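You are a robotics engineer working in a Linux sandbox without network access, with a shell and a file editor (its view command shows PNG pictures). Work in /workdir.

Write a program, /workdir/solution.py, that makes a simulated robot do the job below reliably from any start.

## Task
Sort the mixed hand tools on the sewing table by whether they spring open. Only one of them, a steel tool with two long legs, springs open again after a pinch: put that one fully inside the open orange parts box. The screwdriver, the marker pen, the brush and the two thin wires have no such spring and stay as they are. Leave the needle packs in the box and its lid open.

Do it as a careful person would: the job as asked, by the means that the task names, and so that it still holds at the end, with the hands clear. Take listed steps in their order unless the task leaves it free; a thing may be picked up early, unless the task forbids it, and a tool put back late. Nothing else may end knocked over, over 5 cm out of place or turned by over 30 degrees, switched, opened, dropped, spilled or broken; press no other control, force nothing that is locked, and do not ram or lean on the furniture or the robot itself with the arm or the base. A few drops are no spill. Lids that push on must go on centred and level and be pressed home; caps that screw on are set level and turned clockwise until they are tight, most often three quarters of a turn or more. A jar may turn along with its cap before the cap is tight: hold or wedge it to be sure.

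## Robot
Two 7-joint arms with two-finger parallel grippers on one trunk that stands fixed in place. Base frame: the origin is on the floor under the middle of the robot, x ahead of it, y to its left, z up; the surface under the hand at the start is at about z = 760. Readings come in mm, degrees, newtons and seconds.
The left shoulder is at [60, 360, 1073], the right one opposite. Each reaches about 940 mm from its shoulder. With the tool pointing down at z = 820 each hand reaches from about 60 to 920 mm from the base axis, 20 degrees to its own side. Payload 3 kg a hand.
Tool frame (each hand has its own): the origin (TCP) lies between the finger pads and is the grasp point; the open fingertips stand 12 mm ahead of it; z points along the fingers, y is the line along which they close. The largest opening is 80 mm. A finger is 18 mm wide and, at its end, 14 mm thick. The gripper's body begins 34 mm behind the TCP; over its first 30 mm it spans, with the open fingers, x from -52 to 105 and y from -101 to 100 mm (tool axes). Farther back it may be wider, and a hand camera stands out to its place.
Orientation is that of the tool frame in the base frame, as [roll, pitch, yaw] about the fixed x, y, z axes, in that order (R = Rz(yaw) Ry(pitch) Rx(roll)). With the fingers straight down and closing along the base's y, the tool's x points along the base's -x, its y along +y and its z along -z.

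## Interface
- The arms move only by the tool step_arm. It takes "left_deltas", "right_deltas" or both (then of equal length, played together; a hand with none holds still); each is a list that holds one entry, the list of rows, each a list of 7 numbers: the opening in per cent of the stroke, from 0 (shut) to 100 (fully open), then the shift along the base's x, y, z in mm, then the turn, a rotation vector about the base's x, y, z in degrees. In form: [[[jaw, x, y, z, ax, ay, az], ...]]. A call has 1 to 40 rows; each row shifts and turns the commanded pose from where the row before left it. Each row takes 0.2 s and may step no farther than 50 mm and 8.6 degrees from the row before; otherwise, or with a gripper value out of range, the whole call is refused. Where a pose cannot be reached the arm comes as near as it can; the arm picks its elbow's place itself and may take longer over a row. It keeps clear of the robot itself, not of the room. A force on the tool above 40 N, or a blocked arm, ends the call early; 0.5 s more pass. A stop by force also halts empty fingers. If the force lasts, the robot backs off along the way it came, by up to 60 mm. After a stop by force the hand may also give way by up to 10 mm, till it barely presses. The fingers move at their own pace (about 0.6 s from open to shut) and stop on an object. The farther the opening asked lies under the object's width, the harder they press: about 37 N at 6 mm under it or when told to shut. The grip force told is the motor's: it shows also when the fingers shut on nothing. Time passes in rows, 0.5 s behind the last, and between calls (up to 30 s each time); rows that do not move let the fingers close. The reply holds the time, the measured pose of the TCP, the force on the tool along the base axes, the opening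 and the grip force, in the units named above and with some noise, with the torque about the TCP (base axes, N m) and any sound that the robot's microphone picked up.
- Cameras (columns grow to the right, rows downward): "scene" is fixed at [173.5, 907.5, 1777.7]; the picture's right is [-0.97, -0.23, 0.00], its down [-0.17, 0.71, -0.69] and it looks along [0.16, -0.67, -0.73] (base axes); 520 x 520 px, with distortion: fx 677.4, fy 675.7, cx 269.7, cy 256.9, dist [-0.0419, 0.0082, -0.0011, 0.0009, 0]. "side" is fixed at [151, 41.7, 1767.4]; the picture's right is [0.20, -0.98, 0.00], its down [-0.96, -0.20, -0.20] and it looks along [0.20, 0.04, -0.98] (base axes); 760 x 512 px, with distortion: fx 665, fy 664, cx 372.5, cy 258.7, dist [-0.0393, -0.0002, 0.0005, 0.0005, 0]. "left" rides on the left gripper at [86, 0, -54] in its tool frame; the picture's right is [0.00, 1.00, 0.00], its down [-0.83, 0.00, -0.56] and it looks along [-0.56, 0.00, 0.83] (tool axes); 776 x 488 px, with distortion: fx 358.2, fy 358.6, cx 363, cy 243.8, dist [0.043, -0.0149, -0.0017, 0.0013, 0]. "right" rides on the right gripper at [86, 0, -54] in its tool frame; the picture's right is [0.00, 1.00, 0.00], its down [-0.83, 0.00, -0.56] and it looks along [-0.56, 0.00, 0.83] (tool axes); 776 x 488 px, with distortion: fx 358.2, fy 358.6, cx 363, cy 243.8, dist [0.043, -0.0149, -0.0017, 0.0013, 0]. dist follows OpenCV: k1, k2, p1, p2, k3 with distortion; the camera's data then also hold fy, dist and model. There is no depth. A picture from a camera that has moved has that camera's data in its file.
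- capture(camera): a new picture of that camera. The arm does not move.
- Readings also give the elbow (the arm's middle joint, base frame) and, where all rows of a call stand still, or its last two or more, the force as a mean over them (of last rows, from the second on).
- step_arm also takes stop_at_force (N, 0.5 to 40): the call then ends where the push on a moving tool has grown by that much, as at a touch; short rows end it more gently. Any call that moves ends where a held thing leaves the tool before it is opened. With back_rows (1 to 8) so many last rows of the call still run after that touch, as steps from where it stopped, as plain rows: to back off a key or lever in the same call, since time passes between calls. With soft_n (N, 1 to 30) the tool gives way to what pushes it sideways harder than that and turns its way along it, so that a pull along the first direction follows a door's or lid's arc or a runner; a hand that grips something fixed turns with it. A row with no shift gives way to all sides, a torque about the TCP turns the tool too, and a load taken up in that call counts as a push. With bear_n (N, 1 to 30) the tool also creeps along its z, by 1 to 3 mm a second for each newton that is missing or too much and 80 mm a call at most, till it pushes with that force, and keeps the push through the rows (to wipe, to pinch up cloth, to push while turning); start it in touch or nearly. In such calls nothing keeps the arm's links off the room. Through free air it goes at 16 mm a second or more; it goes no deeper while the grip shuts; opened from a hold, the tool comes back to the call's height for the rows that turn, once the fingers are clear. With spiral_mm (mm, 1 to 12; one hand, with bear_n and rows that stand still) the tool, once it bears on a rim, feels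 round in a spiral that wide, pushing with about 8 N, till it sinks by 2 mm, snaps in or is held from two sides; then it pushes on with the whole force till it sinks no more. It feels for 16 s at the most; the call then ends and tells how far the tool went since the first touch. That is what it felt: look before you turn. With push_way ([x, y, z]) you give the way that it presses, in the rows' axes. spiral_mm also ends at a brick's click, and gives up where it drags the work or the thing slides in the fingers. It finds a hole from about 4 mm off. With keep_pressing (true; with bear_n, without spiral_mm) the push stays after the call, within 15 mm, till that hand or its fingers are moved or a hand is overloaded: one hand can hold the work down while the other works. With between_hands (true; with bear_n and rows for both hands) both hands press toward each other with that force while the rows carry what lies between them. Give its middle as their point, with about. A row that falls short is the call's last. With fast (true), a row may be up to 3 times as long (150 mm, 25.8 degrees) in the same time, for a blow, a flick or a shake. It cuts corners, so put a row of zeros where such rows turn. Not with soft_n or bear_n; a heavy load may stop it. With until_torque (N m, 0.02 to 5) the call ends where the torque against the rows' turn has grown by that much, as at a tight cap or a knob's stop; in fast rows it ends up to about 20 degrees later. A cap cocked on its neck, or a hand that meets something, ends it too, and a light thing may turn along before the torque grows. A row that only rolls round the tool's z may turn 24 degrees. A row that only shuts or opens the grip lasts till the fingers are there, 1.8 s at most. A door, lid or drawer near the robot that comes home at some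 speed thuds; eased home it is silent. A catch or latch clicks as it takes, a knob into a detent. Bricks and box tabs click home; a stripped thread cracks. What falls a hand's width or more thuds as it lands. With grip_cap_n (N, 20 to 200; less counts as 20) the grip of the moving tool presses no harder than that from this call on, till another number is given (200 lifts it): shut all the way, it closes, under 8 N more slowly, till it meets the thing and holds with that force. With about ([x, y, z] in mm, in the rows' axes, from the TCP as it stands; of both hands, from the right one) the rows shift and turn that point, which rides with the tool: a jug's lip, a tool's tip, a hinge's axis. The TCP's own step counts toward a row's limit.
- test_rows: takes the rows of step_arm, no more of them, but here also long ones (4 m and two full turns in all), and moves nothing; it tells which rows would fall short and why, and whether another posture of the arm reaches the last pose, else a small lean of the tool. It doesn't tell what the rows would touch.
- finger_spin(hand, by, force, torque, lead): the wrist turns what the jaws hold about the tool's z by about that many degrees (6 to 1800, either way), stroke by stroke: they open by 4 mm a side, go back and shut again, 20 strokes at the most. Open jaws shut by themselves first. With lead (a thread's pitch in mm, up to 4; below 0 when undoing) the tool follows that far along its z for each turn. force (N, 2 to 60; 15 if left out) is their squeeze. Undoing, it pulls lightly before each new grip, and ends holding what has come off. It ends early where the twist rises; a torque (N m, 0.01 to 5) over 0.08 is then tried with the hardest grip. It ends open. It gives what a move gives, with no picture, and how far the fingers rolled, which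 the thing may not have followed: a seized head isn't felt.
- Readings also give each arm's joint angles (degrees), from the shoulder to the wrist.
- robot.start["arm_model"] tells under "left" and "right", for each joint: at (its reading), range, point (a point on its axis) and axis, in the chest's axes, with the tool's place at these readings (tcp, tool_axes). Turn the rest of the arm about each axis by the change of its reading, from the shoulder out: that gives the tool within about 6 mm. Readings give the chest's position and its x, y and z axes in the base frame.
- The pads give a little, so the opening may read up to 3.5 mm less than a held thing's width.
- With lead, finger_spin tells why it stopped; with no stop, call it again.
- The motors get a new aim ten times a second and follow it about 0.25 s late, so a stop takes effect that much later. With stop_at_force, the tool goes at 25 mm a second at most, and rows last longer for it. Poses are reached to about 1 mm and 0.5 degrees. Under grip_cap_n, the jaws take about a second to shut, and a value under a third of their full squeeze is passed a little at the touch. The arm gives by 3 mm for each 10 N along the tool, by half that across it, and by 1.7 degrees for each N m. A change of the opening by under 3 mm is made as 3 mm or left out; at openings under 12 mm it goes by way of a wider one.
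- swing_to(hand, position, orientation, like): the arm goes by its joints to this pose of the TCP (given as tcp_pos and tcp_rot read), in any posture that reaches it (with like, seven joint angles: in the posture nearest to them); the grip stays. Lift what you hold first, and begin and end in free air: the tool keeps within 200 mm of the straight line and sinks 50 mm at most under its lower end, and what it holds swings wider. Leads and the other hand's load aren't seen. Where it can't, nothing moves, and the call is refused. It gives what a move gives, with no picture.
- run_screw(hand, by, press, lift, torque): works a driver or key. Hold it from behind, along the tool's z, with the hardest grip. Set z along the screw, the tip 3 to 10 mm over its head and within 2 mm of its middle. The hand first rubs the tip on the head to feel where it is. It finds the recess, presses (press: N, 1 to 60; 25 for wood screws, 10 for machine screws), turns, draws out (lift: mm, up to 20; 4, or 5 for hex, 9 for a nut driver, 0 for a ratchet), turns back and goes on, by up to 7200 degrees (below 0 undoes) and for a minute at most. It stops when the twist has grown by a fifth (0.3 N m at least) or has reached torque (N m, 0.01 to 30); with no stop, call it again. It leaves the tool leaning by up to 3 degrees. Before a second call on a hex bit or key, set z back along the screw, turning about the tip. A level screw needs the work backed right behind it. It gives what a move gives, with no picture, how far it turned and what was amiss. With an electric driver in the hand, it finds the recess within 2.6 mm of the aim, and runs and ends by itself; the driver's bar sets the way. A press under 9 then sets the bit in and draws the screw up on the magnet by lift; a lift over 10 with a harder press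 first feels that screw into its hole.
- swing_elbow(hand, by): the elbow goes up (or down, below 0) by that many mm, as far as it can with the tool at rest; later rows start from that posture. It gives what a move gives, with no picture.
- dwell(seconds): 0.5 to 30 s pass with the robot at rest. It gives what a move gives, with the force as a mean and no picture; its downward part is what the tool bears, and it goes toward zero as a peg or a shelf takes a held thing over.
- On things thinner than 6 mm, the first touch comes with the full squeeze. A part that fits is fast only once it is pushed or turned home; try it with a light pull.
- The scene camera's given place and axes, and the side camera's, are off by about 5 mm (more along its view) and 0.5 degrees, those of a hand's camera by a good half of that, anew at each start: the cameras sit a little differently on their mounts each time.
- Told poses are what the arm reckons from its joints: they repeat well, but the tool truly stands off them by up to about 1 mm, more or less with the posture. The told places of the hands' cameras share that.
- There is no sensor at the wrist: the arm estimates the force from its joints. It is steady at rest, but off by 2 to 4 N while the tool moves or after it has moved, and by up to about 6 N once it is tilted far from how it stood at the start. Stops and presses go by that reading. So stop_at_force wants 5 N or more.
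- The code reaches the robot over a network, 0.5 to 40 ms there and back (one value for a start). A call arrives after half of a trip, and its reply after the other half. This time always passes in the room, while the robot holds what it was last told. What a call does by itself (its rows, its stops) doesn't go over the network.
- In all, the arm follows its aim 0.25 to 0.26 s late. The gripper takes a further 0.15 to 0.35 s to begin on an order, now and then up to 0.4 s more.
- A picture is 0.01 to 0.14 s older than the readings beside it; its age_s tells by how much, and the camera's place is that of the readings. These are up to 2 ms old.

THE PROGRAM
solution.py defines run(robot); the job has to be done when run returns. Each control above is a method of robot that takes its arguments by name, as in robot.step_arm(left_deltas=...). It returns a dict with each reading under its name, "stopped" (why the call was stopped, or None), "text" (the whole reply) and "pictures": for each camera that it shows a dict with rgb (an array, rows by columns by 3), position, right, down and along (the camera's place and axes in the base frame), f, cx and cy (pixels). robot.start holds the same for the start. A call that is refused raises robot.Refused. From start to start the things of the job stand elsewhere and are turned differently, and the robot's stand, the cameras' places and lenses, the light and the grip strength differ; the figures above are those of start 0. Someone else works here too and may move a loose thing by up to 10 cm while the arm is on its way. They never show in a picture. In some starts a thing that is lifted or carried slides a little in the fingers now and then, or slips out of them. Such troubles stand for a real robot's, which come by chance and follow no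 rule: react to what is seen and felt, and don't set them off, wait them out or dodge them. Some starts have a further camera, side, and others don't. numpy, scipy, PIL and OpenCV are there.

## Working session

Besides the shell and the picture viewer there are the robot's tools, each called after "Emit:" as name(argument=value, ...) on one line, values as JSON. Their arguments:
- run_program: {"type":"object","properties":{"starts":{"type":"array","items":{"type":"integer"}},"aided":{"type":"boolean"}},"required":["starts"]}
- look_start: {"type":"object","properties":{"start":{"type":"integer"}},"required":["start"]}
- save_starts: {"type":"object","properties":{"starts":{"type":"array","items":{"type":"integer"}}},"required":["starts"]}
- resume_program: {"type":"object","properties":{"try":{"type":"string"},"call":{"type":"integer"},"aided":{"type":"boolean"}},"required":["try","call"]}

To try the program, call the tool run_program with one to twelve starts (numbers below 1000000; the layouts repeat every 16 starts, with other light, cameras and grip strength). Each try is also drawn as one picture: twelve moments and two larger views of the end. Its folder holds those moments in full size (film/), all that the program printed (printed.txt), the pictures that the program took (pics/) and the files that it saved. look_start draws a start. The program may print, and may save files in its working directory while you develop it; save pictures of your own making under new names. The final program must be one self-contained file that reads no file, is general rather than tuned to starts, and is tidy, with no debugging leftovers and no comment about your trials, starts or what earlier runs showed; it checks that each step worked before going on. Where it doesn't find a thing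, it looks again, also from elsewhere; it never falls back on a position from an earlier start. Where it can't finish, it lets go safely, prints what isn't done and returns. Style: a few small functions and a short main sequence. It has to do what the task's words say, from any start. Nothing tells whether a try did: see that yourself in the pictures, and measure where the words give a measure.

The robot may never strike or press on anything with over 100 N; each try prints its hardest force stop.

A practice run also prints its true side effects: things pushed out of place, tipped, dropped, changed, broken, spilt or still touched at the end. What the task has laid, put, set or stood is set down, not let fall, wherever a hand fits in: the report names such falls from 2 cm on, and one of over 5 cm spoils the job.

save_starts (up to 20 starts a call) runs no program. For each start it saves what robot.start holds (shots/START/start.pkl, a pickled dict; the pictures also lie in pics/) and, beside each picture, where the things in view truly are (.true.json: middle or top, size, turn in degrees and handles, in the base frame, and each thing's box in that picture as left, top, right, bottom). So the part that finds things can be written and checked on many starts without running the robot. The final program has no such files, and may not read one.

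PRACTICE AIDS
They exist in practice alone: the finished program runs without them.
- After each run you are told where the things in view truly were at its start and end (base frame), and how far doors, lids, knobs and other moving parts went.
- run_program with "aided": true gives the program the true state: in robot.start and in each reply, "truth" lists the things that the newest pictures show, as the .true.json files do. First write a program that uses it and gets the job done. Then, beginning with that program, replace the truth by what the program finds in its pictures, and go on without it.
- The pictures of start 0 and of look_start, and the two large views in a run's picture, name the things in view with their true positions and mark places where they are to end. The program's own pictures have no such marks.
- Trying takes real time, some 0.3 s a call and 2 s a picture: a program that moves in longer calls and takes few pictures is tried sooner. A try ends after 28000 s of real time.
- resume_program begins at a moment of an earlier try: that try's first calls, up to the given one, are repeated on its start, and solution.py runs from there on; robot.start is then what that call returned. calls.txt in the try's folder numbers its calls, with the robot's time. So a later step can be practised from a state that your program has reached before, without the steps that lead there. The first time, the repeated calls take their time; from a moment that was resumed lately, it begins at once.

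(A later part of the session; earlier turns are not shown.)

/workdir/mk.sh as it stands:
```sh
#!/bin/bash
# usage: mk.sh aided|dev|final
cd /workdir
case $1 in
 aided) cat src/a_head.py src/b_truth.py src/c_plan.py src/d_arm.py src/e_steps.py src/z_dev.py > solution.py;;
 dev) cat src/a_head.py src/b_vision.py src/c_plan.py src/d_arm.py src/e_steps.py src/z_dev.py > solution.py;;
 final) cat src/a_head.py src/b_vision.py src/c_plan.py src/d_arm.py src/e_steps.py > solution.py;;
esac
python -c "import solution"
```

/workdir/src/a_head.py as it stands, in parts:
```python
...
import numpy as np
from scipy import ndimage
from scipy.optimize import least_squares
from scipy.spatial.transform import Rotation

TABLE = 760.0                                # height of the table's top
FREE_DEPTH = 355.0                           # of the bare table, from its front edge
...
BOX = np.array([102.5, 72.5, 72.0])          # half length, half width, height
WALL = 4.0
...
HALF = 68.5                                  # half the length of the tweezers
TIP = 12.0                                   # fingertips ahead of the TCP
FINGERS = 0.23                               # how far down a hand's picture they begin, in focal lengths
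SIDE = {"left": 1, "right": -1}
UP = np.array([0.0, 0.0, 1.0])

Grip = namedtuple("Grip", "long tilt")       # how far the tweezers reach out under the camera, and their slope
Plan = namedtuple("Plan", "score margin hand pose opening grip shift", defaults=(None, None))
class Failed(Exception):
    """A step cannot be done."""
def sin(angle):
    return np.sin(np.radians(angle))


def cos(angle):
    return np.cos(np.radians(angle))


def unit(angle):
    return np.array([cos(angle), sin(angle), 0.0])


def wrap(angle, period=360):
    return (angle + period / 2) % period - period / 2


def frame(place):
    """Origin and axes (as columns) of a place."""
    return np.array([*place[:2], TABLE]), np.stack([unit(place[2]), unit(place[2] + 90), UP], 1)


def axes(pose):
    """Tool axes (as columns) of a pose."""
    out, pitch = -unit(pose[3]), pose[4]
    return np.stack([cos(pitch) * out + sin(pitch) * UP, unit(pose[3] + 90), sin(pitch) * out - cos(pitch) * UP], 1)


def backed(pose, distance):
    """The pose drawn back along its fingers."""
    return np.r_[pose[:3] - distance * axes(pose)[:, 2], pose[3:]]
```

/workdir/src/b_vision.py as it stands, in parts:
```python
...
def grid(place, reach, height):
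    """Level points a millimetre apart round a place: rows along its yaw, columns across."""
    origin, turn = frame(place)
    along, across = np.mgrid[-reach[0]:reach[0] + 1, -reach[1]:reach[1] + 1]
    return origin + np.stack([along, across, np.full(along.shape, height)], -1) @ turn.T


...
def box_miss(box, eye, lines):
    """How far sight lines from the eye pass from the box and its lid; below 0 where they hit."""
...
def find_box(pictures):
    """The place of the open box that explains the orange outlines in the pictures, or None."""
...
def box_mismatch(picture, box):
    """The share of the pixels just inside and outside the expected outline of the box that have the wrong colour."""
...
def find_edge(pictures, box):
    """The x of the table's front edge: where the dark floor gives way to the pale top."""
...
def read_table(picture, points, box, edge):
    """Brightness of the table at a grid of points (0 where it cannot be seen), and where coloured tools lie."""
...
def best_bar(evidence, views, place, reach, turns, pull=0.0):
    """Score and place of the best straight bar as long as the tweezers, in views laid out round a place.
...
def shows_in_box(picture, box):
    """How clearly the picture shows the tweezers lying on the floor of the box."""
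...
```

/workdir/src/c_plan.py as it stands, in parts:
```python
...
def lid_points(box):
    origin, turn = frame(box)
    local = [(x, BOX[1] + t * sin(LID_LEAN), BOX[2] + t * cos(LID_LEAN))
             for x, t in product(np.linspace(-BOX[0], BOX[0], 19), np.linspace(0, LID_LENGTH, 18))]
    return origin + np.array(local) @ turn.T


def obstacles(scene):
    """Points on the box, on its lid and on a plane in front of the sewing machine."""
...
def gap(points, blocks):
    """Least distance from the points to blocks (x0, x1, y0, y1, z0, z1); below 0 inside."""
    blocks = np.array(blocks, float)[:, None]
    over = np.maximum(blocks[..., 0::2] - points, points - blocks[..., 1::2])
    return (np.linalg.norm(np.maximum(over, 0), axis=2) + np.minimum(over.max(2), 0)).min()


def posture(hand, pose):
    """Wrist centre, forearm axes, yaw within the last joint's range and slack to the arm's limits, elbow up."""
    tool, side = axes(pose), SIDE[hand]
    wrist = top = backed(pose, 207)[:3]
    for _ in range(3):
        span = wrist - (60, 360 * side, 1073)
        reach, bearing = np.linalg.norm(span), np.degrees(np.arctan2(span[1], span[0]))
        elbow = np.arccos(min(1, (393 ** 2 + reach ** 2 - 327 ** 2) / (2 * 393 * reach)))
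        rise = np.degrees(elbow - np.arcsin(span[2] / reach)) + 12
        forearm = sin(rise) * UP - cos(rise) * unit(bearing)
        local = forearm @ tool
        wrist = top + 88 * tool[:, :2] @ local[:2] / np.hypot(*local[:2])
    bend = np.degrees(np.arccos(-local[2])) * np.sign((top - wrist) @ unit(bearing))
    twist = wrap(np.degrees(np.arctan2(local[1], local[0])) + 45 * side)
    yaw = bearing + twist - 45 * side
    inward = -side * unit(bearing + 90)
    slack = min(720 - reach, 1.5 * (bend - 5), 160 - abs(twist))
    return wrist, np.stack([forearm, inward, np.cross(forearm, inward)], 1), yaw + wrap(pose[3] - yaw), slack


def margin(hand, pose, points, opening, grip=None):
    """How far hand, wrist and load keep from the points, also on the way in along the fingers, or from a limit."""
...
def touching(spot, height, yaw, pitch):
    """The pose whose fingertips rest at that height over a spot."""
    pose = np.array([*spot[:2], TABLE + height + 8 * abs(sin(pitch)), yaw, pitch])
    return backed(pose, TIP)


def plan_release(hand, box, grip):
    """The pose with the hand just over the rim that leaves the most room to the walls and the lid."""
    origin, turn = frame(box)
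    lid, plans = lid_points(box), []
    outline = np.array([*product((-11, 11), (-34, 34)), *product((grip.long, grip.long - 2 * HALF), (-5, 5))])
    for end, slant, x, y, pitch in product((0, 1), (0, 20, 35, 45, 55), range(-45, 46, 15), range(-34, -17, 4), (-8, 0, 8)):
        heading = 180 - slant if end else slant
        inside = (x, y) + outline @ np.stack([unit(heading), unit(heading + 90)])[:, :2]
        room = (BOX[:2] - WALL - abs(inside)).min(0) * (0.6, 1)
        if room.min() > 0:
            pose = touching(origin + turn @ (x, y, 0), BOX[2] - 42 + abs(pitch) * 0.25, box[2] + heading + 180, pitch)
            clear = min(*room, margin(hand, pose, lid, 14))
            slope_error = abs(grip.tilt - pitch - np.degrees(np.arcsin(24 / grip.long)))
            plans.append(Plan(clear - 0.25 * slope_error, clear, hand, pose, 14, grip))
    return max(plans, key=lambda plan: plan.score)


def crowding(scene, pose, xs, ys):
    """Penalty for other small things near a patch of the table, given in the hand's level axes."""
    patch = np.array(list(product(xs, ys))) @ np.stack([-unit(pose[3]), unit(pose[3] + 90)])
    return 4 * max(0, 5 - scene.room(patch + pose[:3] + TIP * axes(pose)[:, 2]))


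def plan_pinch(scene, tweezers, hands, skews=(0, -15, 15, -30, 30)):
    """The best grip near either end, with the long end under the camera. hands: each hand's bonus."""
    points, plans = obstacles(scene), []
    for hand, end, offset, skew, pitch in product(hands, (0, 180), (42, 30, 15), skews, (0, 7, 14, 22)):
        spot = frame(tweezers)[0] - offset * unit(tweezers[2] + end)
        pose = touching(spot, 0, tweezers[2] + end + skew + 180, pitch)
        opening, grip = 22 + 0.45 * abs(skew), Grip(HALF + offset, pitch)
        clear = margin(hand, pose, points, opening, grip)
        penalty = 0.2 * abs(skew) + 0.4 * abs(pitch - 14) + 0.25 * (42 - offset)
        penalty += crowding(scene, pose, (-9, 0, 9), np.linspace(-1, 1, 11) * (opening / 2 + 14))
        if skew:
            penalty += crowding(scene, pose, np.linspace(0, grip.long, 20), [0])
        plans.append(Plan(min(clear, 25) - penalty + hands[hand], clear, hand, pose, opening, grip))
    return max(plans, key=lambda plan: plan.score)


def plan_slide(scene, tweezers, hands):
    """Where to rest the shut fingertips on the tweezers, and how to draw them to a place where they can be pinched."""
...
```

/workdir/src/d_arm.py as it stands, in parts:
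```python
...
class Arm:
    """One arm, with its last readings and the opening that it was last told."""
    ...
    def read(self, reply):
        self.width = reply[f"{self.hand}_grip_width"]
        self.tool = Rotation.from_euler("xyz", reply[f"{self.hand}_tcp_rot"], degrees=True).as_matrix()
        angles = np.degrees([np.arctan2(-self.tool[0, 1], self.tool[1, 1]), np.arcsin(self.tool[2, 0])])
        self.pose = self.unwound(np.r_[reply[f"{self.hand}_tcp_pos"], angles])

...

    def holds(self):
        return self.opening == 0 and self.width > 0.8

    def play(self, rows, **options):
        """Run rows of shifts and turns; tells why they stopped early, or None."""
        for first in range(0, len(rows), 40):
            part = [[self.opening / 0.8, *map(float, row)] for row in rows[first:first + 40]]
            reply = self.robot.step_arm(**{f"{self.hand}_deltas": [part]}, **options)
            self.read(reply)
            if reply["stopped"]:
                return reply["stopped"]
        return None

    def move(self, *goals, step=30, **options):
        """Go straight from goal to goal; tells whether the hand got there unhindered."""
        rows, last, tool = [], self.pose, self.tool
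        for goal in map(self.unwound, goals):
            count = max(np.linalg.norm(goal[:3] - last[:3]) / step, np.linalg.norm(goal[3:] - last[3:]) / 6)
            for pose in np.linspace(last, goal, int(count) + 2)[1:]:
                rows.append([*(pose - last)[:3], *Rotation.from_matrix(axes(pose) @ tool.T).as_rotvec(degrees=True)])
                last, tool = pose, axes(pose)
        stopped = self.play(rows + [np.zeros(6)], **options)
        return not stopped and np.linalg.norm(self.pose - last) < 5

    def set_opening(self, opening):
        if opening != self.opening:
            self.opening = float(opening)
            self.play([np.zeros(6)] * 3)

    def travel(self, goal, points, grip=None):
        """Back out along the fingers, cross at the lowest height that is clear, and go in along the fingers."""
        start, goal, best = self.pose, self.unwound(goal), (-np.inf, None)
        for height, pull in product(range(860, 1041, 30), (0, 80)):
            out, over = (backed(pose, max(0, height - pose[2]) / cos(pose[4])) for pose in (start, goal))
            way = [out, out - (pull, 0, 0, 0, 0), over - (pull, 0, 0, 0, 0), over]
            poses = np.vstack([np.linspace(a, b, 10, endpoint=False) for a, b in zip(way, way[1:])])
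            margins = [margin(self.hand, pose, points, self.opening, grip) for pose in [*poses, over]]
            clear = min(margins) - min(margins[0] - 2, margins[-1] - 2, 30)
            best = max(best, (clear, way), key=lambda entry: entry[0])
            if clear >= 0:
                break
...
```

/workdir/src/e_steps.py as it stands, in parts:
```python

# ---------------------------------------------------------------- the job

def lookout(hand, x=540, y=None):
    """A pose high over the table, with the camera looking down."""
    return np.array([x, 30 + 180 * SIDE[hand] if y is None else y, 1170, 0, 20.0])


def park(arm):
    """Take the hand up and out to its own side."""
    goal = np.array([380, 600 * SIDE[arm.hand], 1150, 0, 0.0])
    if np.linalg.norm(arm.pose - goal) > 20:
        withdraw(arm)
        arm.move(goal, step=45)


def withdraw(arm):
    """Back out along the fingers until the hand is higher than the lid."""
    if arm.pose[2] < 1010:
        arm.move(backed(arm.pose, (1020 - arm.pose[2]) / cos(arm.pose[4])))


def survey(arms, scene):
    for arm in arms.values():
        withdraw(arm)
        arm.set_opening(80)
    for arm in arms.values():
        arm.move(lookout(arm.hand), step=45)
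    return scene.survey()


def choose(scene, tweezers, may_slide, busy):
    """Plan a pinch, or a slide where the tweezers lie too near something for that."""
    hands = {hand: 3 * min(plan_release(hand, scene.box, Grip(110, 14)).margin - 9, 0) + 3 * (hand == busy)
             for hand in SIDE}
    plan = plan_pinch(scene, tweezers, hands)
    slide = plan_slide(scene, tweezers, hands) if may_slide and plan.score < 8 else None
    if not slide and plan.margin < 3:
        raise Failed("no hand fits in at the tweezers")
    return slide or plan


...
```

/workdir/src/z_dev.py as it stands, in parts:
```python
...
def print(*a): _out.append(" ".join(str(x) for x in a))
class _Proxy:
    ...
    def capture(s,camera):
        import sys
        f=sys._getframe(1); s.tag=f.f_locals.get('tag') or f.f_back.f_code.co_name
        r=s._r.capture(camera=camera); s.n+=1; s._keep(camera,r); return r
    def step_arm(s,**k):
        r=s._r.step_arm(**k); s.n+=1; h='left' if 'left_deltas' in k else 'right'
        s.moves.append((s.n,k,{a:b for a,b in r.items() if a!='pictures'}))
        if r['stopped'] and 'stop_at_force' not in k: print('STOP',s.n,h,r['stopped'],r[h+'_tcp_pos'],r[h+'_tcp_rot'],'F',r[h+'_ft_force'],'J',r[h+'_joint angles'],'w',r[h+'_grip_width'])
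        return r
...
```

View /workdir/v/a.png

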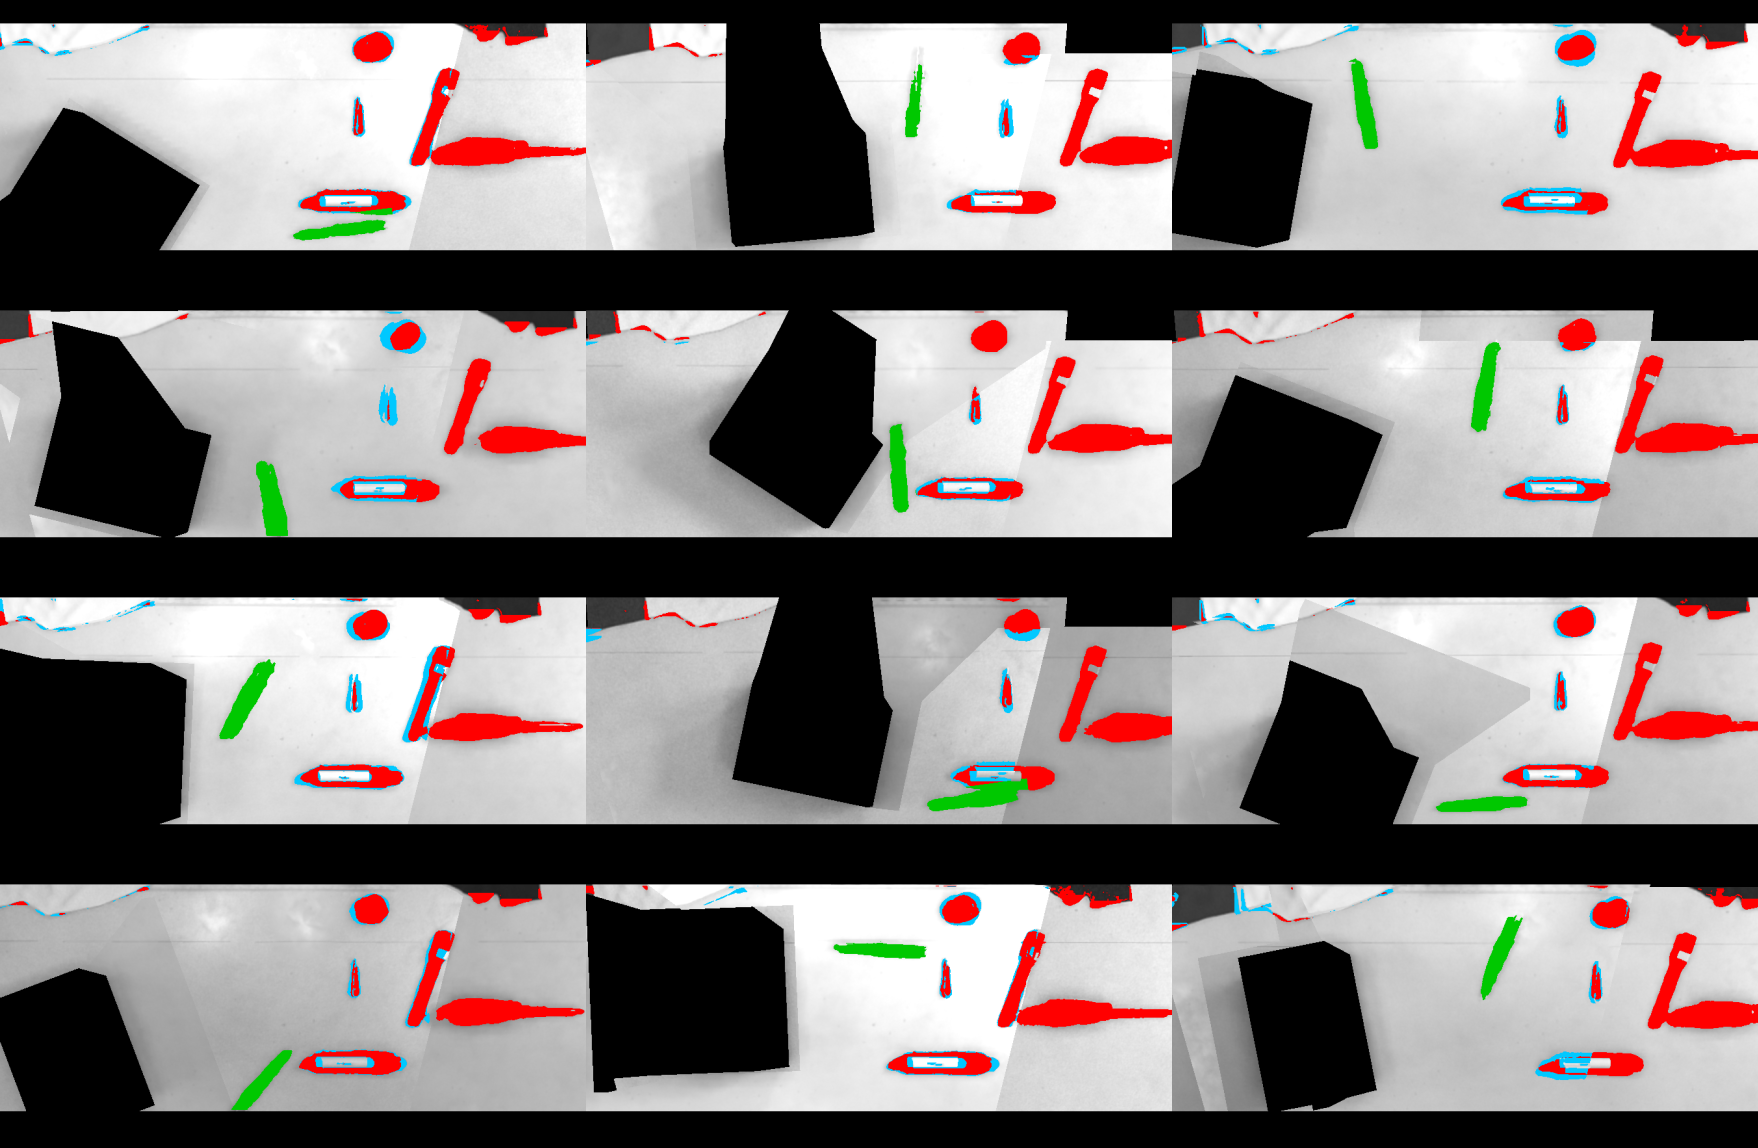

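```bash
cd /workdir && mkdir -p old && cp -r src old/src1 && python - <<'EOF'
import re
h=open('src/a_head.py').read()
h=h.replace("from scipy import ndimage\n","").replace("from scipy.spatial.transform","from scipy.spatial import cKDTree\nfrom scipy.spatial.transform")
h=h.replace('''SIDE = {"left": 1, "right": -1}
''','''HOVER = 110.0                                # how far back a hand waits to look before it goes down
CLEAR = 1020.0                               # a height at which a hand passes over the open lid
SIDE = {"left": 1, "right": -1}
''')
h+='''

def apart(one, other):
    """How far an end of the tweezers goes, at most, from one place to the other."""
    return np.linalg.norm(one[:2] - other[:2]) + HALF * abs(sin(one[2] - other[2]))


def between(way, step, turn):
    """Poses along the straight legs of a way, in steps no longer than given; the first pose is left out."""
    legs = [np.linspace(a, b, int(max(np.linalg.norm(b[:3] - a[:3]) / step, np.linalg.norm(b[3:] - a[3:]) / turn)) + 2)[1:]
            for a, b in zip(way, way[1:])]
    return np.vstack(legs)
'''
open('src/a_head.py','w').write(h)

v=open('src/b_vision.py').read()
v+='''

def clutter(views):
    """Where any view shows something darker than the table round it, or coloured."""
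    found = False
    for brightness, coloured in map(cv2.split, views):
        seen, even = cv2.erode(np.uint8(brightness > 19), np.ones((5, 5))), cv2.blur(brightness, (3, 3))
        found |= (seen > 0) & ((even < 0.85 * cv2.morphologyEx(even, cv2.MORPH_CLOSE, np.ones((51, 51)))) | (coloured > 0.5))
    return cv2.morphologyEx(np.uint8(found), cv2.MORPH_OPEN, np.ones((2, 2))) > 0


class Scene:
    """The box, the table's front edge, the tweezers and the other small things, as last seen."""

    def __init__(self, robot):
        self.robot, self.alarms = robot, 0
        self.box = self.edge = self.tweezers = self.others = None

    def picture(self, hand):
        reply = self.robot.capture(camera=hand)
        return dict(reply["pictures"][hand], opening=reply[f"{hand}_grip_width"])

    def views(self, pictures, points):
        return [read_table(picture, points, self.box, self.edge) for picture in pictures]

    def survey(self, pictures, needed):
        """Search the whole table; tells whether the box was found, and the tweezers with the score needed."""
        self.box = find_box(pictures)
        if self.box is None:
            return False
        self.edge = find_edge(pictures, self.box)
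        middle = np.array([self.edge + FREE_DEPTH / 2, -50, 0])
        points = grid(middle, (220, 450), 4)
        views = self.views(pictures, points)
        score, place = best_bar(dark_band, views, middle, 400, range(0, 180, 4), pull=0.03)
        if score < needed:
            return False
        if self.tweezers is None or apart(place, self.tweezers) > 20:      # else the closer look knows better
            self.tweezers = place
        origin, turn = frame(place)
        own = (abs((points - origin) @ turn) < (HALF + 14, 20, 10)).all(-1)
        self.others = cKDTree(points[clutter(views) & ~own, :2])
        return True

    def look(self, picture, pull):
        """The place of the tweezers in a close picture, or None if they are not about where they were."""
        views = self.views([picture], grid(self.tweezers, (140, 70), 5))
        score, place = best_bar(dark_band, views, self.tweezers, 30, range(-12, 13, 2), pull)
        views = self.views([picture], grid(place, (130, 45), 6))
        return best_bar(sharp_edges, views, place, 25, range(-5, 6), pull)[1] if score > 20 else None

    def box_moved(self, picture):
        """Whether the box is off its place; a doubt that two new surveys have not cleared is no move."""
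        moved = self.alarms < 2 and box_mismatch(picture, self.box) > 0.06
        self.alarms += moved
        return moved

    def room(self, points):
        """Least distance from the points to one of the other small things."""
        return self.others.query(points[:, :2])[0].min()
'''
open('src/b_vision.py','w').write(v)

c=open('src/c_plan.py').read()
c=c.replace("slack = min(720 - reach,","slack = min(705 - reach,")
i=c.index("def plan_release"); 
c=c[:i]+'''def plan_release(hand, box, grip):
    """The pose with the hand just over the rim that leaves the most room to the walls and the lid."""
    origin, turn = frame(box)
    lid, plans = lid_points(box), []
    outline = np.array([*product((-11, 11), (-34, 34)), *product((grip.long + 10, grip.long - 2 * HALF - 10), (-6, 6))])
    for end, slant, x, y, pitch in product((0, 1), (0, 20, 35, 45, 55), range(-40, 41, 10), range(-34, -17, 4), (-8, 0, 8)):
        heading = 180 - slant if end else slant
        room = (BOX[:2] - WALL - abs((x, y) + outline @ np.stack([unit(heading), unit(heading + 90)])[:, :2])).min(0)
        if room.min() > 0:
            pose = touching(origin + turn @ (x, y, 0), BOX[2] - 42 + abs(pitch) * 0.25, box[2] + heading + 180, pitch)
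            clear = min(*room, margin(hand, pose, lid, 14))
            slope_error = abs(grip.tilt - pitch - np.degrees(np.arcsin(24 / grip.long)))
            plans.append(Plan(clear + 0.1 * room[0] - 0.25 * slope_error, clear, hand, pose, 14, grip))
    return max(plans, key=lambda plan: plan.score)


def crowding(scene, pose, xs, ys):
    """Penalty for other small things near a patch of the table, given in the hand's level axes."""
    patch = np.array(list(product(xs, ys))) @ np.stack([-unit(pose[3]), unit(pose[3] + 90)])
    return 4 * max(0, 4 - scene.room(patch + backed(pose, -TIP)[:3]))


def hidden(scene, tweezers, pose):
    """The share of the tweezers that the box hides from the camera of a hand waiting over a pose."""
    eye = backed(pose, HOVER)[:3] + axes(pose) @ CAMERA
    return np.mean(box_miss(scene.box, eye, grid(tweezers, (int(HALF), 0), 5)[::8, 0] - eye) < 10)


def plan_pinch(scene, tweezers, favour, skews=(0, -15, 15, -30, 30)):
    """The best grip off the middle, with the long end under the camera. favour gives a bonus for a hand and pose."""
    points, plans = obstacles(scene), []
    for hand, end, offset, skew, pitch in product(SIDE, (0, 180), (30, 15), skews, (0, 7, 14, 22)):
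        spot = frame(tweezers)[0] - offset * unit(tweezers[2] + end)
        pose = touching(spot, 0, tweezers[2] + end + skew + 180, pitch)
        grip, lift = Grip(HALF + offset, pitch), (backed(pose, HOVER) - pose)[:3]
        score = favour(hand, pose) - 0.2 * abs(skew) - 0.4 * abs(pitch - 14) - 0.25 * (30 - offset)
        score -= 20 * hidden(scene, tweezers, pose) + 0.3 * max(0, scene.edge + 35 - tweezers[0] - lift[0])
        score -= crowding(scene, pose, np.linspace(0, grip.long, 20), [0]) if skew else 0
        for play in (34, 26):
            opening = play + 0.45 * abs(skew)
            clear = margin(hand, pose, points, opening, grip)
            penalty = 0.4 * (34 - play) + crowding(scene, pose, (-9, 0, 9), np.linspace(-1, 1, 15) * (opening / 2 + 14))
            plans.append(Plan(score + min(clear, 25) - penalty, clear, hand, pose, opening, grip))
    return max(plans, key=lambda plan: plan.score)


def plan_slide(scene, favour):
    """Where to rest the shut fingertips on the tweezers, and how to draw them to a place where they can be pinched."""
    tweezers, points = scene.tweezers, obstacles(scene)
    origin, turn = frame(tweezers)
    body, shifts, plans = grid(tweezers, (int(HALF), 0), 0)[::8, 0], [], []
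    for way, length in product(range(0, 360, 30), (45, 80)):
        steps = np.linspace(0, length, 11)[:, None] * unit(way)
        walls = [gap((points - origin - step) @ turn, [(-HALF, HALF, 0, 0, 0, 10)]) for step in steps]
        if min(walls[2:]) > min(walls[0] - 1, 12) and (origin + steps[-1])[0] > min(origin[0], scene.edge + 40):
            pinch = plan_pinch(scene, tweezers + steps[-1], favour, skews=(0,))
            shifts.append((pinch.score - 5 * max(0, 6 - scene.room(np.vstack(body + steps[2:, None]))), steps[-1]))
    shifts = sorted(shifts, key=lambda entry: -entry[0])[:5]
    for hand, offset, skew, pitch in product(SIDE, (0, -22, 22, -42, 42), range(0, 360, 15), (0, -15, 15, 25, 35)):
        spot = origin + offset * turn[:, 0] - 7 * np.sign(pitch) * unit(tweezers[2] + skew)
        pose = touching(spot, 8, tweezers[2] + skew, pitch)
        start = margin(hand, pose, points, 0)
        if start < 3 or pitch and abs(sin(skew)) > 0.9:      # the fingertips' lowest edge has to cross the tweezers
            continue
        score = favour(hand, pose, carries=False) - 0.1 * abs(pitch) - 0.05 * abs(offset)
        score -= 30 * hidden(scene, tweezers, pose) + crowding(scene, pose, (-9, 9), (-14, 0, 14))
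        for gain, shift in shifts:
            clear = min(start, *(margin(hand, pose + np.r_[shift * t, 0, 0], points, 0) for t in (0.5, 1)))
            if clear > 3:
                plans.append(Plan(score + min(clear, 20) + gain, clear, hand, pose, 0, None, shift))
    return max(plans, key=lambda plan: plan.score, default=None)


def choose(scene, tried):
    """Plan a pinch, or a slide where the tweezers lie too near something for that."""
    at_box = {hand: 3 * min(plan_release(hand, scene.box, Grip(HALF + 30, 14)).margin - 9, 0) for hand in SIDE}

    def favour(hand, pose, carries=True):
        repeats = sum(plan.hand == hand and np.linalg.norm(wrap(plan.pose - pose)) < 14 for plan in tried)
        return carries * at_box[hand] - 6 * repeats + min(0, posture(hand, backed(pose, HOVER))[3])

    pinch = plan_pinch(scene, scene.tweezers, favour)
    may_slide = sum(plan.grip is None for plan in tried) < 6
    slide = plan_slide(scene, favour) if may_slide and (pinch.score < 8 or pinch.margin < 6) else None
    if not slide and pinch.margin < 2:
        raise Failed("no hand fits in at the tweezers")
    return slide or pinch


def plan_way(arm, goal, scene, grip):
    """Poses to pass: back out along the fingers, cross where it is clear, go in along the fingers.

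    A load is carried low and over the table."""
    points, start, goal, ways = obstacles(scene), arm.pose, arm.unwound(goal), []
    for height, rise, shift in product(range(860, 1041, 30), (0, 1), ((0, 0), (-80, 0), (80, 0), (0, -80), (0, 80))):
        out, over = raised(start, height * rise), raised(goal, height)
        way = [out, (out + over) / 2 + (*shift, 0, 0, 0), over, goal]
        poses = between([start, *way], 20, 12)
        margins = np.array([margin(arm.hand, pose, points, arm.opening, grip) for pose in poses])
        cost = 1 + np.exp((22 - np.maximum(margins, -30)) / 5)
        if grip:
            cost += (poses[:, 2] - TABLE) / 60 + np.maximum(0, scene.edge + 60 - poses[:, 0]) / 10
        ways.append((cost.sum(), way))
    return min(ways, key=lambda entry: entry[0])[1]
'''
open('src/c_plan.py','w').write(c)

h=open('src/a_head.py').read()
h=h.replace('''FINGERS = 0.23 ''','''CAMERA = np.array([86.0, 0.0, -54.0])        # of a hand, in its tool frame
FINGERS = 0.23 ''')
h=h.replace('''def apart(one''','''def raised(pose, height):
    """The pose drawn back along its fingers until it is at least that high."""
    return backed(pose, max(0, height - pose[2]) / cos(pose[4]))


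def apart(one''')
open('src/a_head.py','w').write(h)

d=open('src/d_arm.py').read()
i=d.index("    def holds(self)")
d=d[:i]+'''    def holds(self):
        return self.opening == 0 and 0.8 < self.width < 10

    def play(self, rows, **options):
        """Run rows of shifts and turns; tells whether they ran to their end."""
        for first in range(0, len(rows), 40):
            part = [[self.opening / 0.8, *map(float, row)] for row in rows[first:first + 40]]
            reply = self.robot.step_arm(**{f"{self.hand}_deltas": [part]}, **options)
            self.read(reply)
            if reply["stopped"]:
                return False
        return True

    def move(self, *goals, step=30, **options):
        """Go straight from goal to goal; tells whether the hand got there unhindered."""
        rows, last, tool = [], self.pose, self.tool
        for pose in between([self.pose, *map(self.unwound, goals)], step, 6):
            rows.append([*(pose - last)[:3], *Rotation.from_matrix(axes(pose) @ tool.T).as_rotvec(degrees=True)])
            last, tool = pose, axes(pose)
        return self.play(rows + [np.zeros(6)], **options) and np.linalg.norm(self.pose - last) < 5

    def set_opening(self, opening):
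        if opening != self.opening:
            self.opening = float(opening)
            self.play([np.zeros(6)] * 3)

    def withdraw(self):
        """Back out along the fingers until the hand is higher than the lid."""
        if self.pose[2] < CLEAR - 10:
            self.move(raised(self.pose, CLEAR))

    def park(self):
        """Take the hand up and out to its own side."""
        goal = np.array([380, 600 * SIDE[self.hand], 1150, 0, 0])
        if np.linalg.norm(self.pose - goal) > 20:
            self.withdraw()
            self.move(goal, step=45)

    def look_down(self, x, y, z):
        """Go to a place high over the table with the fingers open and the camera looking down."""
        self.withdraw()
        self.set_opening(80)
        self.move(np.array([x, y, z, 0, 20]), step=45)
'''
open('src/d_arm.py','w').write(d)

open('src/e_steps.py','w').write('''

# ---------------------------------------------------------------- the job

LOOKOUTS = ({"left": (540, 210), "right": (540, -150)},
            {"left": (560, 440), "right": (480, 30)},
            {"left": (600, 250), "right": (600, -220)})


def seen_in_box(arms, scene):
    """Look down into the box for the tweezers, if need be from a second place."""
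    arms["right"].park()
    for dx, dy in ((25, 0), (10, 40)):
        arms["left"].look_down(scene.box[0] + dx, scene.box[1] + dy, 1080)
        if shows_in_box(scene.picture("left"), scene.box) > 6:
            return True
    return False


def on_table(arms, scene, delivered):
    """Look from more and more places; True once the tweezers show on the table, False once they show in the box."""
    pictures = []
    for places, needed in zip(LOOKOUTS, (42, 42, 42 if delivered else 28)):
        for hand in sorted(SIDE, key=lambda hand: SIDE[hand] * (arms[hand].pose[1] - places[hand][1])):
            arms[hand].look_down(*places[hand], 1170)        # the hand that goes outward makes room first
        pictures += [scene.picture(hand) for hand in SIDE]
        if scene.survey(pictures, needed):
            return True
        if scene.box is not None and seen_in_box(arms, scene):
            return False
    raise Failed("the box was not found" if scene.box is None else "the tweezers show neither on the table nor in the box")


def come_over(arm, scene, plan):
    """Hover over the tweezers and look; gives the planned pose as moved with them, or None if they are too far off."""
    arm.set_opening(plan.opening)
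    if not arm.move(*plan_way(arm, backed(plan.pose, HOVER), scene, None)):
        return None
    picture, planned = scene.picture(arm.hand), scene.tweezers
    seen = None if scene.box_moved(picture) else scene.look(picture, pull=0.02)
    if seen is None:
        return None
    scene.tweezers = seen
    (old, old_axes), (new, new_axes) = frame(planned), frame(seen)
    pose = np.r_[new + new_axes @ ((plan.pose[:3] - old) @ old_axes), plan.pose[3] + seen[2] - planned[2], plan.pose[4]]
    clear = margin(arm.hand, pose, obstacles(scene), plan.opening, plan.grip)
    return pose if apart(seen, planned) < 25 and clear > min(plan.margin - 2, 6) else None


def touch_down(arm, scene, pose, depth):
    """Make sure that the tweezers are still there, and lower the fingertips until they rest where they should."""
    if not arm.move(backed(pose, HOVER), backed(pose, 45)):
        return False
    seen = scene.look(scene.picture(arm.hand), pull=0.15)
    if seen is None or apart(seen, scene.tweezers) > 16 or not arm.move(backed(pose, 20), step=15):
        return False
    arm.move(backed(pose, -depth), step=3, stop_at_force=6)
    return arm.pose[2] < pose[2] + 4


def slide(arm, shift):
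    """Draw the tweezers over the table under the fingertips."""
    arm.move(arm.pose + np.r_[shift, 0, 0], step=5, bear_n=5)


def pinch(arm, opening):
    """Shut the fingers just off the table and lift; tells whether they hold the tweezers."""
    arm.move(backed(arm.pose, 0.8))
    arm.set_opening(0)
    if arm.holds():
        arm.move(backed(arm.pose, 40), step=15)
    if not arm.holds():
        arm.set_opening(opening)
    return arm.holds()


def set_down(arm, pose, opening):
    """Lower the tweezers gently and let them go; tells whether they were still held and got down that far."""
    if arm.move(backed(pose, 45), step=15):
        arm.move(pose, step=4, stop_at_force=6)
    if not arm.holds() or np.linalg.norm(arm.pose[:3] - pose[:3]) > 12:
        return False
    arm.set_opening(opening)
    return True


def deliver(arm, scene, grip):
    """Carry the tweezers to the box and set them down in it; tells whether they were let go there."""
    plan = plan_release(arm.hand, scene.box, grip)
    for _ in range(2):
        if arm.holds() and arm.move(*plan_way(arm, backed(plan.pose, HOVER), scene, grip)):
            return not scene.box_moved(scene.picture(arm.hand)) and set_down(arm, plan.pose, plan.opening)
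    return False


def put_back(arm, pose, opening):
    """Lay the tweezers down where they were taken, if they are still held."""
    if arm.holds():
        arm.move(raised(arm.pose, CLEAR), raised(pose, CLEAR))
        set_down(arm, pose, opening)
        arm.set_opening(opening)


def attempt(arms, scene, plan):
    """Do one planned slide, or one pinch and delivery; tells whether the tweezers were let go in the box."""
    arm = arms[plan.hand]
    arms["left" if plan.hand == "right" else "right"].park()
    pose = come_over(arm, scene, plan)
    try:
        if pose is None or not touch_down(arm, scene, pose, 2 if plan.grip else 8):
            return False
        if not plan.grip:
            slide(arm, plan.shift)
            return False
        return pinch(arm, plan.opening) and deliver(arm, scene, plan.grip)
    finally:
        put_back(arm, pose, plan.opening)
        arm.withdraw()


def run(robot):
    arms, scene = {hand: Arm(robot, hand) for hand in SIDE}, Scene(robot)
    tried, delivered = [], False
    try:
        while on_table(arms, scene, delivered):
            if len(tried) == 16:
                raise Failed("the tweezers could not be brought to the box")
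            tried.append(choose(scene, tried))
            delivered = attempt(arms, scene, tried[-1])
            if delivered and seen_in_box(arms, scene):
                break
        print("Done: the tweezers lie in the box.")
    except (Failed, robot.Refused) as reason:
        print("Not done:", reason)
''')
EOF
cat >> src/z_dev.py <<'EOF'
def _r(x):
    if isinstance(x,Plan): return f"s{x.score:.0f} m{x.margin:.0f} {x.hand} {x.pose} o{x.opening:.0f} {x.grip and (round(x.grip.long),x.grip.tilt)} {x.shift}"
    if isinstance(x,(float,np.floating)): return f"{x:.2f}"
    if isinstance(x,tuple): return "("+" ".join(_r(y) for y in x)+")"
    return str(x)
def _trace(name,extra=None):
    f=globals()[name]
    def g(*a,**k):
        r=f(*a,**k); print(name,_r(r),*(extra(*a) if extra else ())); return r
    globals()[name]=g
_arm=lambda a,*_:(a.pose,'w',a.width)
for _n in ('come_over','touch_down','pinch','set_down','deliver','slide'): _trace(_n,_arm)
for _n in ('find_box','find_edge','best_bar','box_mismatch','choose','seen_in_box'): _trace(_n)
_cap=_Proxy.capture
def _capture(s,camera):
    import sys
    tag=sys._getframe(2).f_code.co_name
    if tag=='<listcomp>': tag='on_table'
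    r=_cap(s,camera); th={t['name']:t for t in r.get('truth') or []}
    t=th.get('tweezers'); b=th.get('parts box')
    print('PIC',len(s.log)-1,tag,camera,'call',s.n,*(('TRUE',t['centre'],t['yaw'],t['tilt']) if t else ()),*(('box',b['centre'][:2],b['yaw']) if b else ()))
    return r
_Proxy.capture=_capture
EOF
./mk.sh dev && wc -l solution.py && cat > mc2.py <<'EOF'
import time,sys
exec(open('src/a_head.py').read()+open('src/b_vision.py').read()+open('src/c_plan.py').read())
from layouts import L
np.set_printoptions(suppress=True,precision=0,linewidth=200)
class S:
    def __init__(s,tw,box,dx,dy):
        s.box=np.array(box,float); s.edge=371+dx; s.tweezers=np.array(tw,float)
        segs=[((450,-217),(450,-83),14),((550,-152),(612,-152),8),((508,-241),(652,-293),12),((688,-176),(688,-176),24)]
        s.c=[(np.array(a)+(dx,dy)+(np.array(b)-a)*t,r) for a,b,r in segs for t in np.linspace(0,1,20)]
        s.C=np.array([c for c,r in s.c]); s.R=np.array([r for c,r in s.c])
    def room(s,P): return max(0,(np.linalg.norm(P[:,None,:2]-s.C,axis=2)-s.R).min())
def show(p): return None if p is None else f"s{p.score:.0f} m{p.margin:.0f} {p.hand} {p.pose} o{p.opening:.0f} {p.grip and tuple(round(float(g)) for g in p.grip)} {p.shift}"
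class A:
    def __init__(s,hand,pose,opening): s.hand=hand; s.opening=opening; s.pose=s.unwound(pose)
    def unwound(self, pose): return np.r_[pose[:3], posture(self.hand, np.array(pose, float))[2], pose[4]]
def way(a,goal,sc,grip):
    w=plan_way(a,goal,sc,grip); P=between([a.pose,*w],10,5); pts=obstacles(sc)
    m=[margin(a.hand,p,pts,a.opening,grip) for p in P]
    return f"way min {min(m):.0f} ends {m[0]:.0f},{m[-1]:.0f} z {P[:,2].max():.0f} x-edge {P[:,0].min()-sc.edge:.0f} n {len(P)}"
if __name__=='__main__':
  for i,(tw,box,dx,dy) in enumerate(L):
    sc=S(tw,box,dx,dy); tried=[]
    for k in range(4):
        t=time.time(); p=choose(sc,tried); tried.append(p); t=time.time()-t
        print(i,show(p),f'{t:.1f}s',way(A(p.hand,np.array([540,30+180*SIDE[p.hand],1170,0,20.]),p.opening),backed(p.pose,HOVER),sc,None))
        if p.grip: break
        sc.tweezers=sc.tweezers+p.shift*0.85
    r=plan_release(p.hand,sc.box,p.grip); t=time.time()
    print('     rel',show(r),way(A(p.hand,backed(p.pose,40),0),backed(r.pose,HOVER),sc,p.grip),f'{time.time()-t:.1f}s')
EOF
python mc2.py
```

```text
751 solution.py
0 s14 m33 right [405. -90. 774.  97.  14.] o26 (98, 14) None 1.0s way min 56 ends 94,56 z 1170 x-edge 30 n 36
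     rel s12 m8 right [497. 236. 802. 374.   0.] o14 (98, 14) None way min 21 ends 41,40 z 920 x-edge 33 n 41 1.6s
1 s13 m32 right [ 702. -112.  772.  341.    0.] o41 (98, 0) None 1.0s way min 32 ends 94,32 z 1170 x-edge 119 n 36
     rel s8 m8 right [503.  51. 802. 230.   0.] o14 (98, 0) None way min 18 ends 32,18 z 950 x-edge 82 n 68 1.8s
2 s31 m21 right [581. 102. 782.  71. -15.] o0 None [ -0. -80.   0.] 4.5s way min 25 ends 94,25 z 1170 x-edge 169 n 39
2 s16 m25 left [569.  27. 774. 221.  14.] o48 (98, 14) None 1.0s way min 33 ends 100,50 z 1170 x-edge 169 n 38
     rel s12 m8 left [531. 305. 802. 395.   0.] o14 (98, 14) None way min 34 ends 42,40 z 1040 x-edge 148 n 73 1.6s
3 s16 m24 left [393. -29. 774. 204.  14.] o41 (98, 14) None 0.9s way min 40 ends 100,40 z 1170 x-edge -5 n 44
     rel s12 m8 left [457. 189. 802. 211.   0.] o14 (98, 14) None way min 17 ends 29,40 z 920 x-edge 13 n 31 1.4s
4 s33 m25 left [514. -83. 782. 244.  25.] o0 None [-39. -23.   0.] 3.4s way min 40 ends 100,74 z 1170 x-edge 65 n 50
4 s25 m20 right [ 502. -102.  780.   64.    0.] o0 None [-39.  22.   0.] 5.3s way min 38 ends 94,38 z 1170 x-edge 81 n 31
4 s12 m22 left [436. -86. 774. 199.  14.] o41 (98, 14) None 1.0s way min 44 ends 100,44 z 1170 x-edge -12 n 46
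     rel s12 m8 left [532.  73. 802. 192.   0.] o14 (98, 14) None way min 19 ends 29,40 z 912 x-edge -5 n 28 1.3s
5 s22 m31 left [628. -82. 774. 530.  14.] o34 (98, 14) None 1.0s way min 40 ends 100,40 z 1170 x-edge 119 n 49
     rel s12 m8 left [582. 220. 802. 383.   0.] o14 (98, 14) None way min 19 ends 34,40 z 912 x-edge 161 n 50 1.7s
6 s19 m34 left [600.   2. 773. 332.   7.] o34 (98, 7) None 1.0s way min 40 ends 100,40 z 1170 x-edge 169 n 39
     rel s10 m8 left [517. 175. 802. 313.   0.] o14 (98, 7) None way min 25 ends 40,44 z 912 x-edge 146 n 28 1.2s
7 s15 m9 right [ 627. -101.  782.  475.  -15.] o0 None [ -0. -80.   0.] 3.4s way min 9 ends 94,9 z 1170 x-edge 119 n 37
7 s15 m26 right [ 605. -171.  774.  340.   14.] o41 (84, 14) None 1.0s way min 31 ends 94,31 z 1170 x-edge 119 n 34
     rel s7 m5 right [509.  58. 802. 211.   0.] o14 (84, 14) None way min 17 ends 31,37 z 1010 x-edge 88 n 79 1.7s
8 s32 m23 left [ 465. -199.  780.  -67.    0.] o0 None [ 0. 45.  0.] 9.2s way min 68 ends 100,68 z 1170 x-edge 44 n 54
8 s16 m23 right [ 463. -143.  774.   98.   14.] o34 (84, 14) None 1.0s way min 54 ends 94,54 z 1170 x-edge 33 n 35
     rel s7 m5 right [524.  45. 802. 223.   0.] o14 (84, 14) None way min 17 ends 32,23 z 912 x-edge 40 n 33 1.3s
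9 s22 m36 left [ 556. -155.  774.  536.   14.] o34 (98, 14) None 0.9s way min 46 ends 100,46 z 1170 x-edge 156 n 51
     rel s10 m8 left [460. 118. 805. 407.   8.] o14 (98, 14) None way min 21 ends 39,43 z 920 x-edge 100 n 50 1.7s
10 s21 m62 left [ 411. -113.  774.  274.   14.] o34 (98, 14) None 0.9s way min 32 ends 100,82 z 1170 x-edge 42 n 50
     rel s12 m8 left [418. 142. 802. 204.   0.] o14 (98, 14) None way min 21 ends 71,40 z 912 x-edge 41 n 36 1.5s
11 s22 m58 left [441. -29. 774. 319.  14.] o34 (98, 14) None 1.0s way min 51 ends 100,79 z 1170 x-edge 90 n 42
     rel s12 m8 left [433. 290. 802. 156.   0.] o14 (98, 14) None way min 6 ends 67,12 z 1010 x-edge 62 n 75 1.7s
12 s19 m22 left [626. -84. 774. 267.  14.] o34 (98, 14) None 1.0s way min 24 ends 100,24 z 1170 x-edge 131 n 49
     rel s12 m8 left [571. 153. 802. 318.   0.] o14 (98, 14) None way min 23 ends 23,40 z 920 x-edge 200 n 32 1.5s
13 s19 m39 left [ 605. -115.  773.    4.    7.] o34 (98, 7) None 1.0s way min 40 ends 100,41 z 1170 x-edge 169 n 46
     rel s8 m8 left [537. 131. 805. 343.   8.] o14 (98, 7) None way min 17 ends 46,54 z 914 x-edge 181 n 33 1.3s
14 s19 m26 right [593. -89. 773. 157.   7.] o34 (98, 7) None 1.0s way min 39 ends 94,39 z 1170 x-edge 169 n 37
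     rel s10 m8 right [483. 208. 802. 147.   0.] o14 (98, 7) None way min 17 ends 33,44 z 1010 x-edge 112 n 61 1.4s
15 s22 m52 left [ 596. -149.  774.  201.   14.] o34 (98, 14) None 0.8s way min 64 ends 100,64 z 1170 x-edge 119 n 50
     rel s12 m8 left [568. 132. 802. 395.   0.] o14 (98, 14) None way min 27 ends 57,40 z 912 x-edge 147 n 46 1.8s
```

```bash
cd /workdir && sed -i 's/Grip(HALF + 30, 14)).margin - 9, 0)/Grip(HALF + 30, 14)).margin - 7, 0)/' src/c_plan.py && ./mk.sh dev
```

```text
(no output)
```

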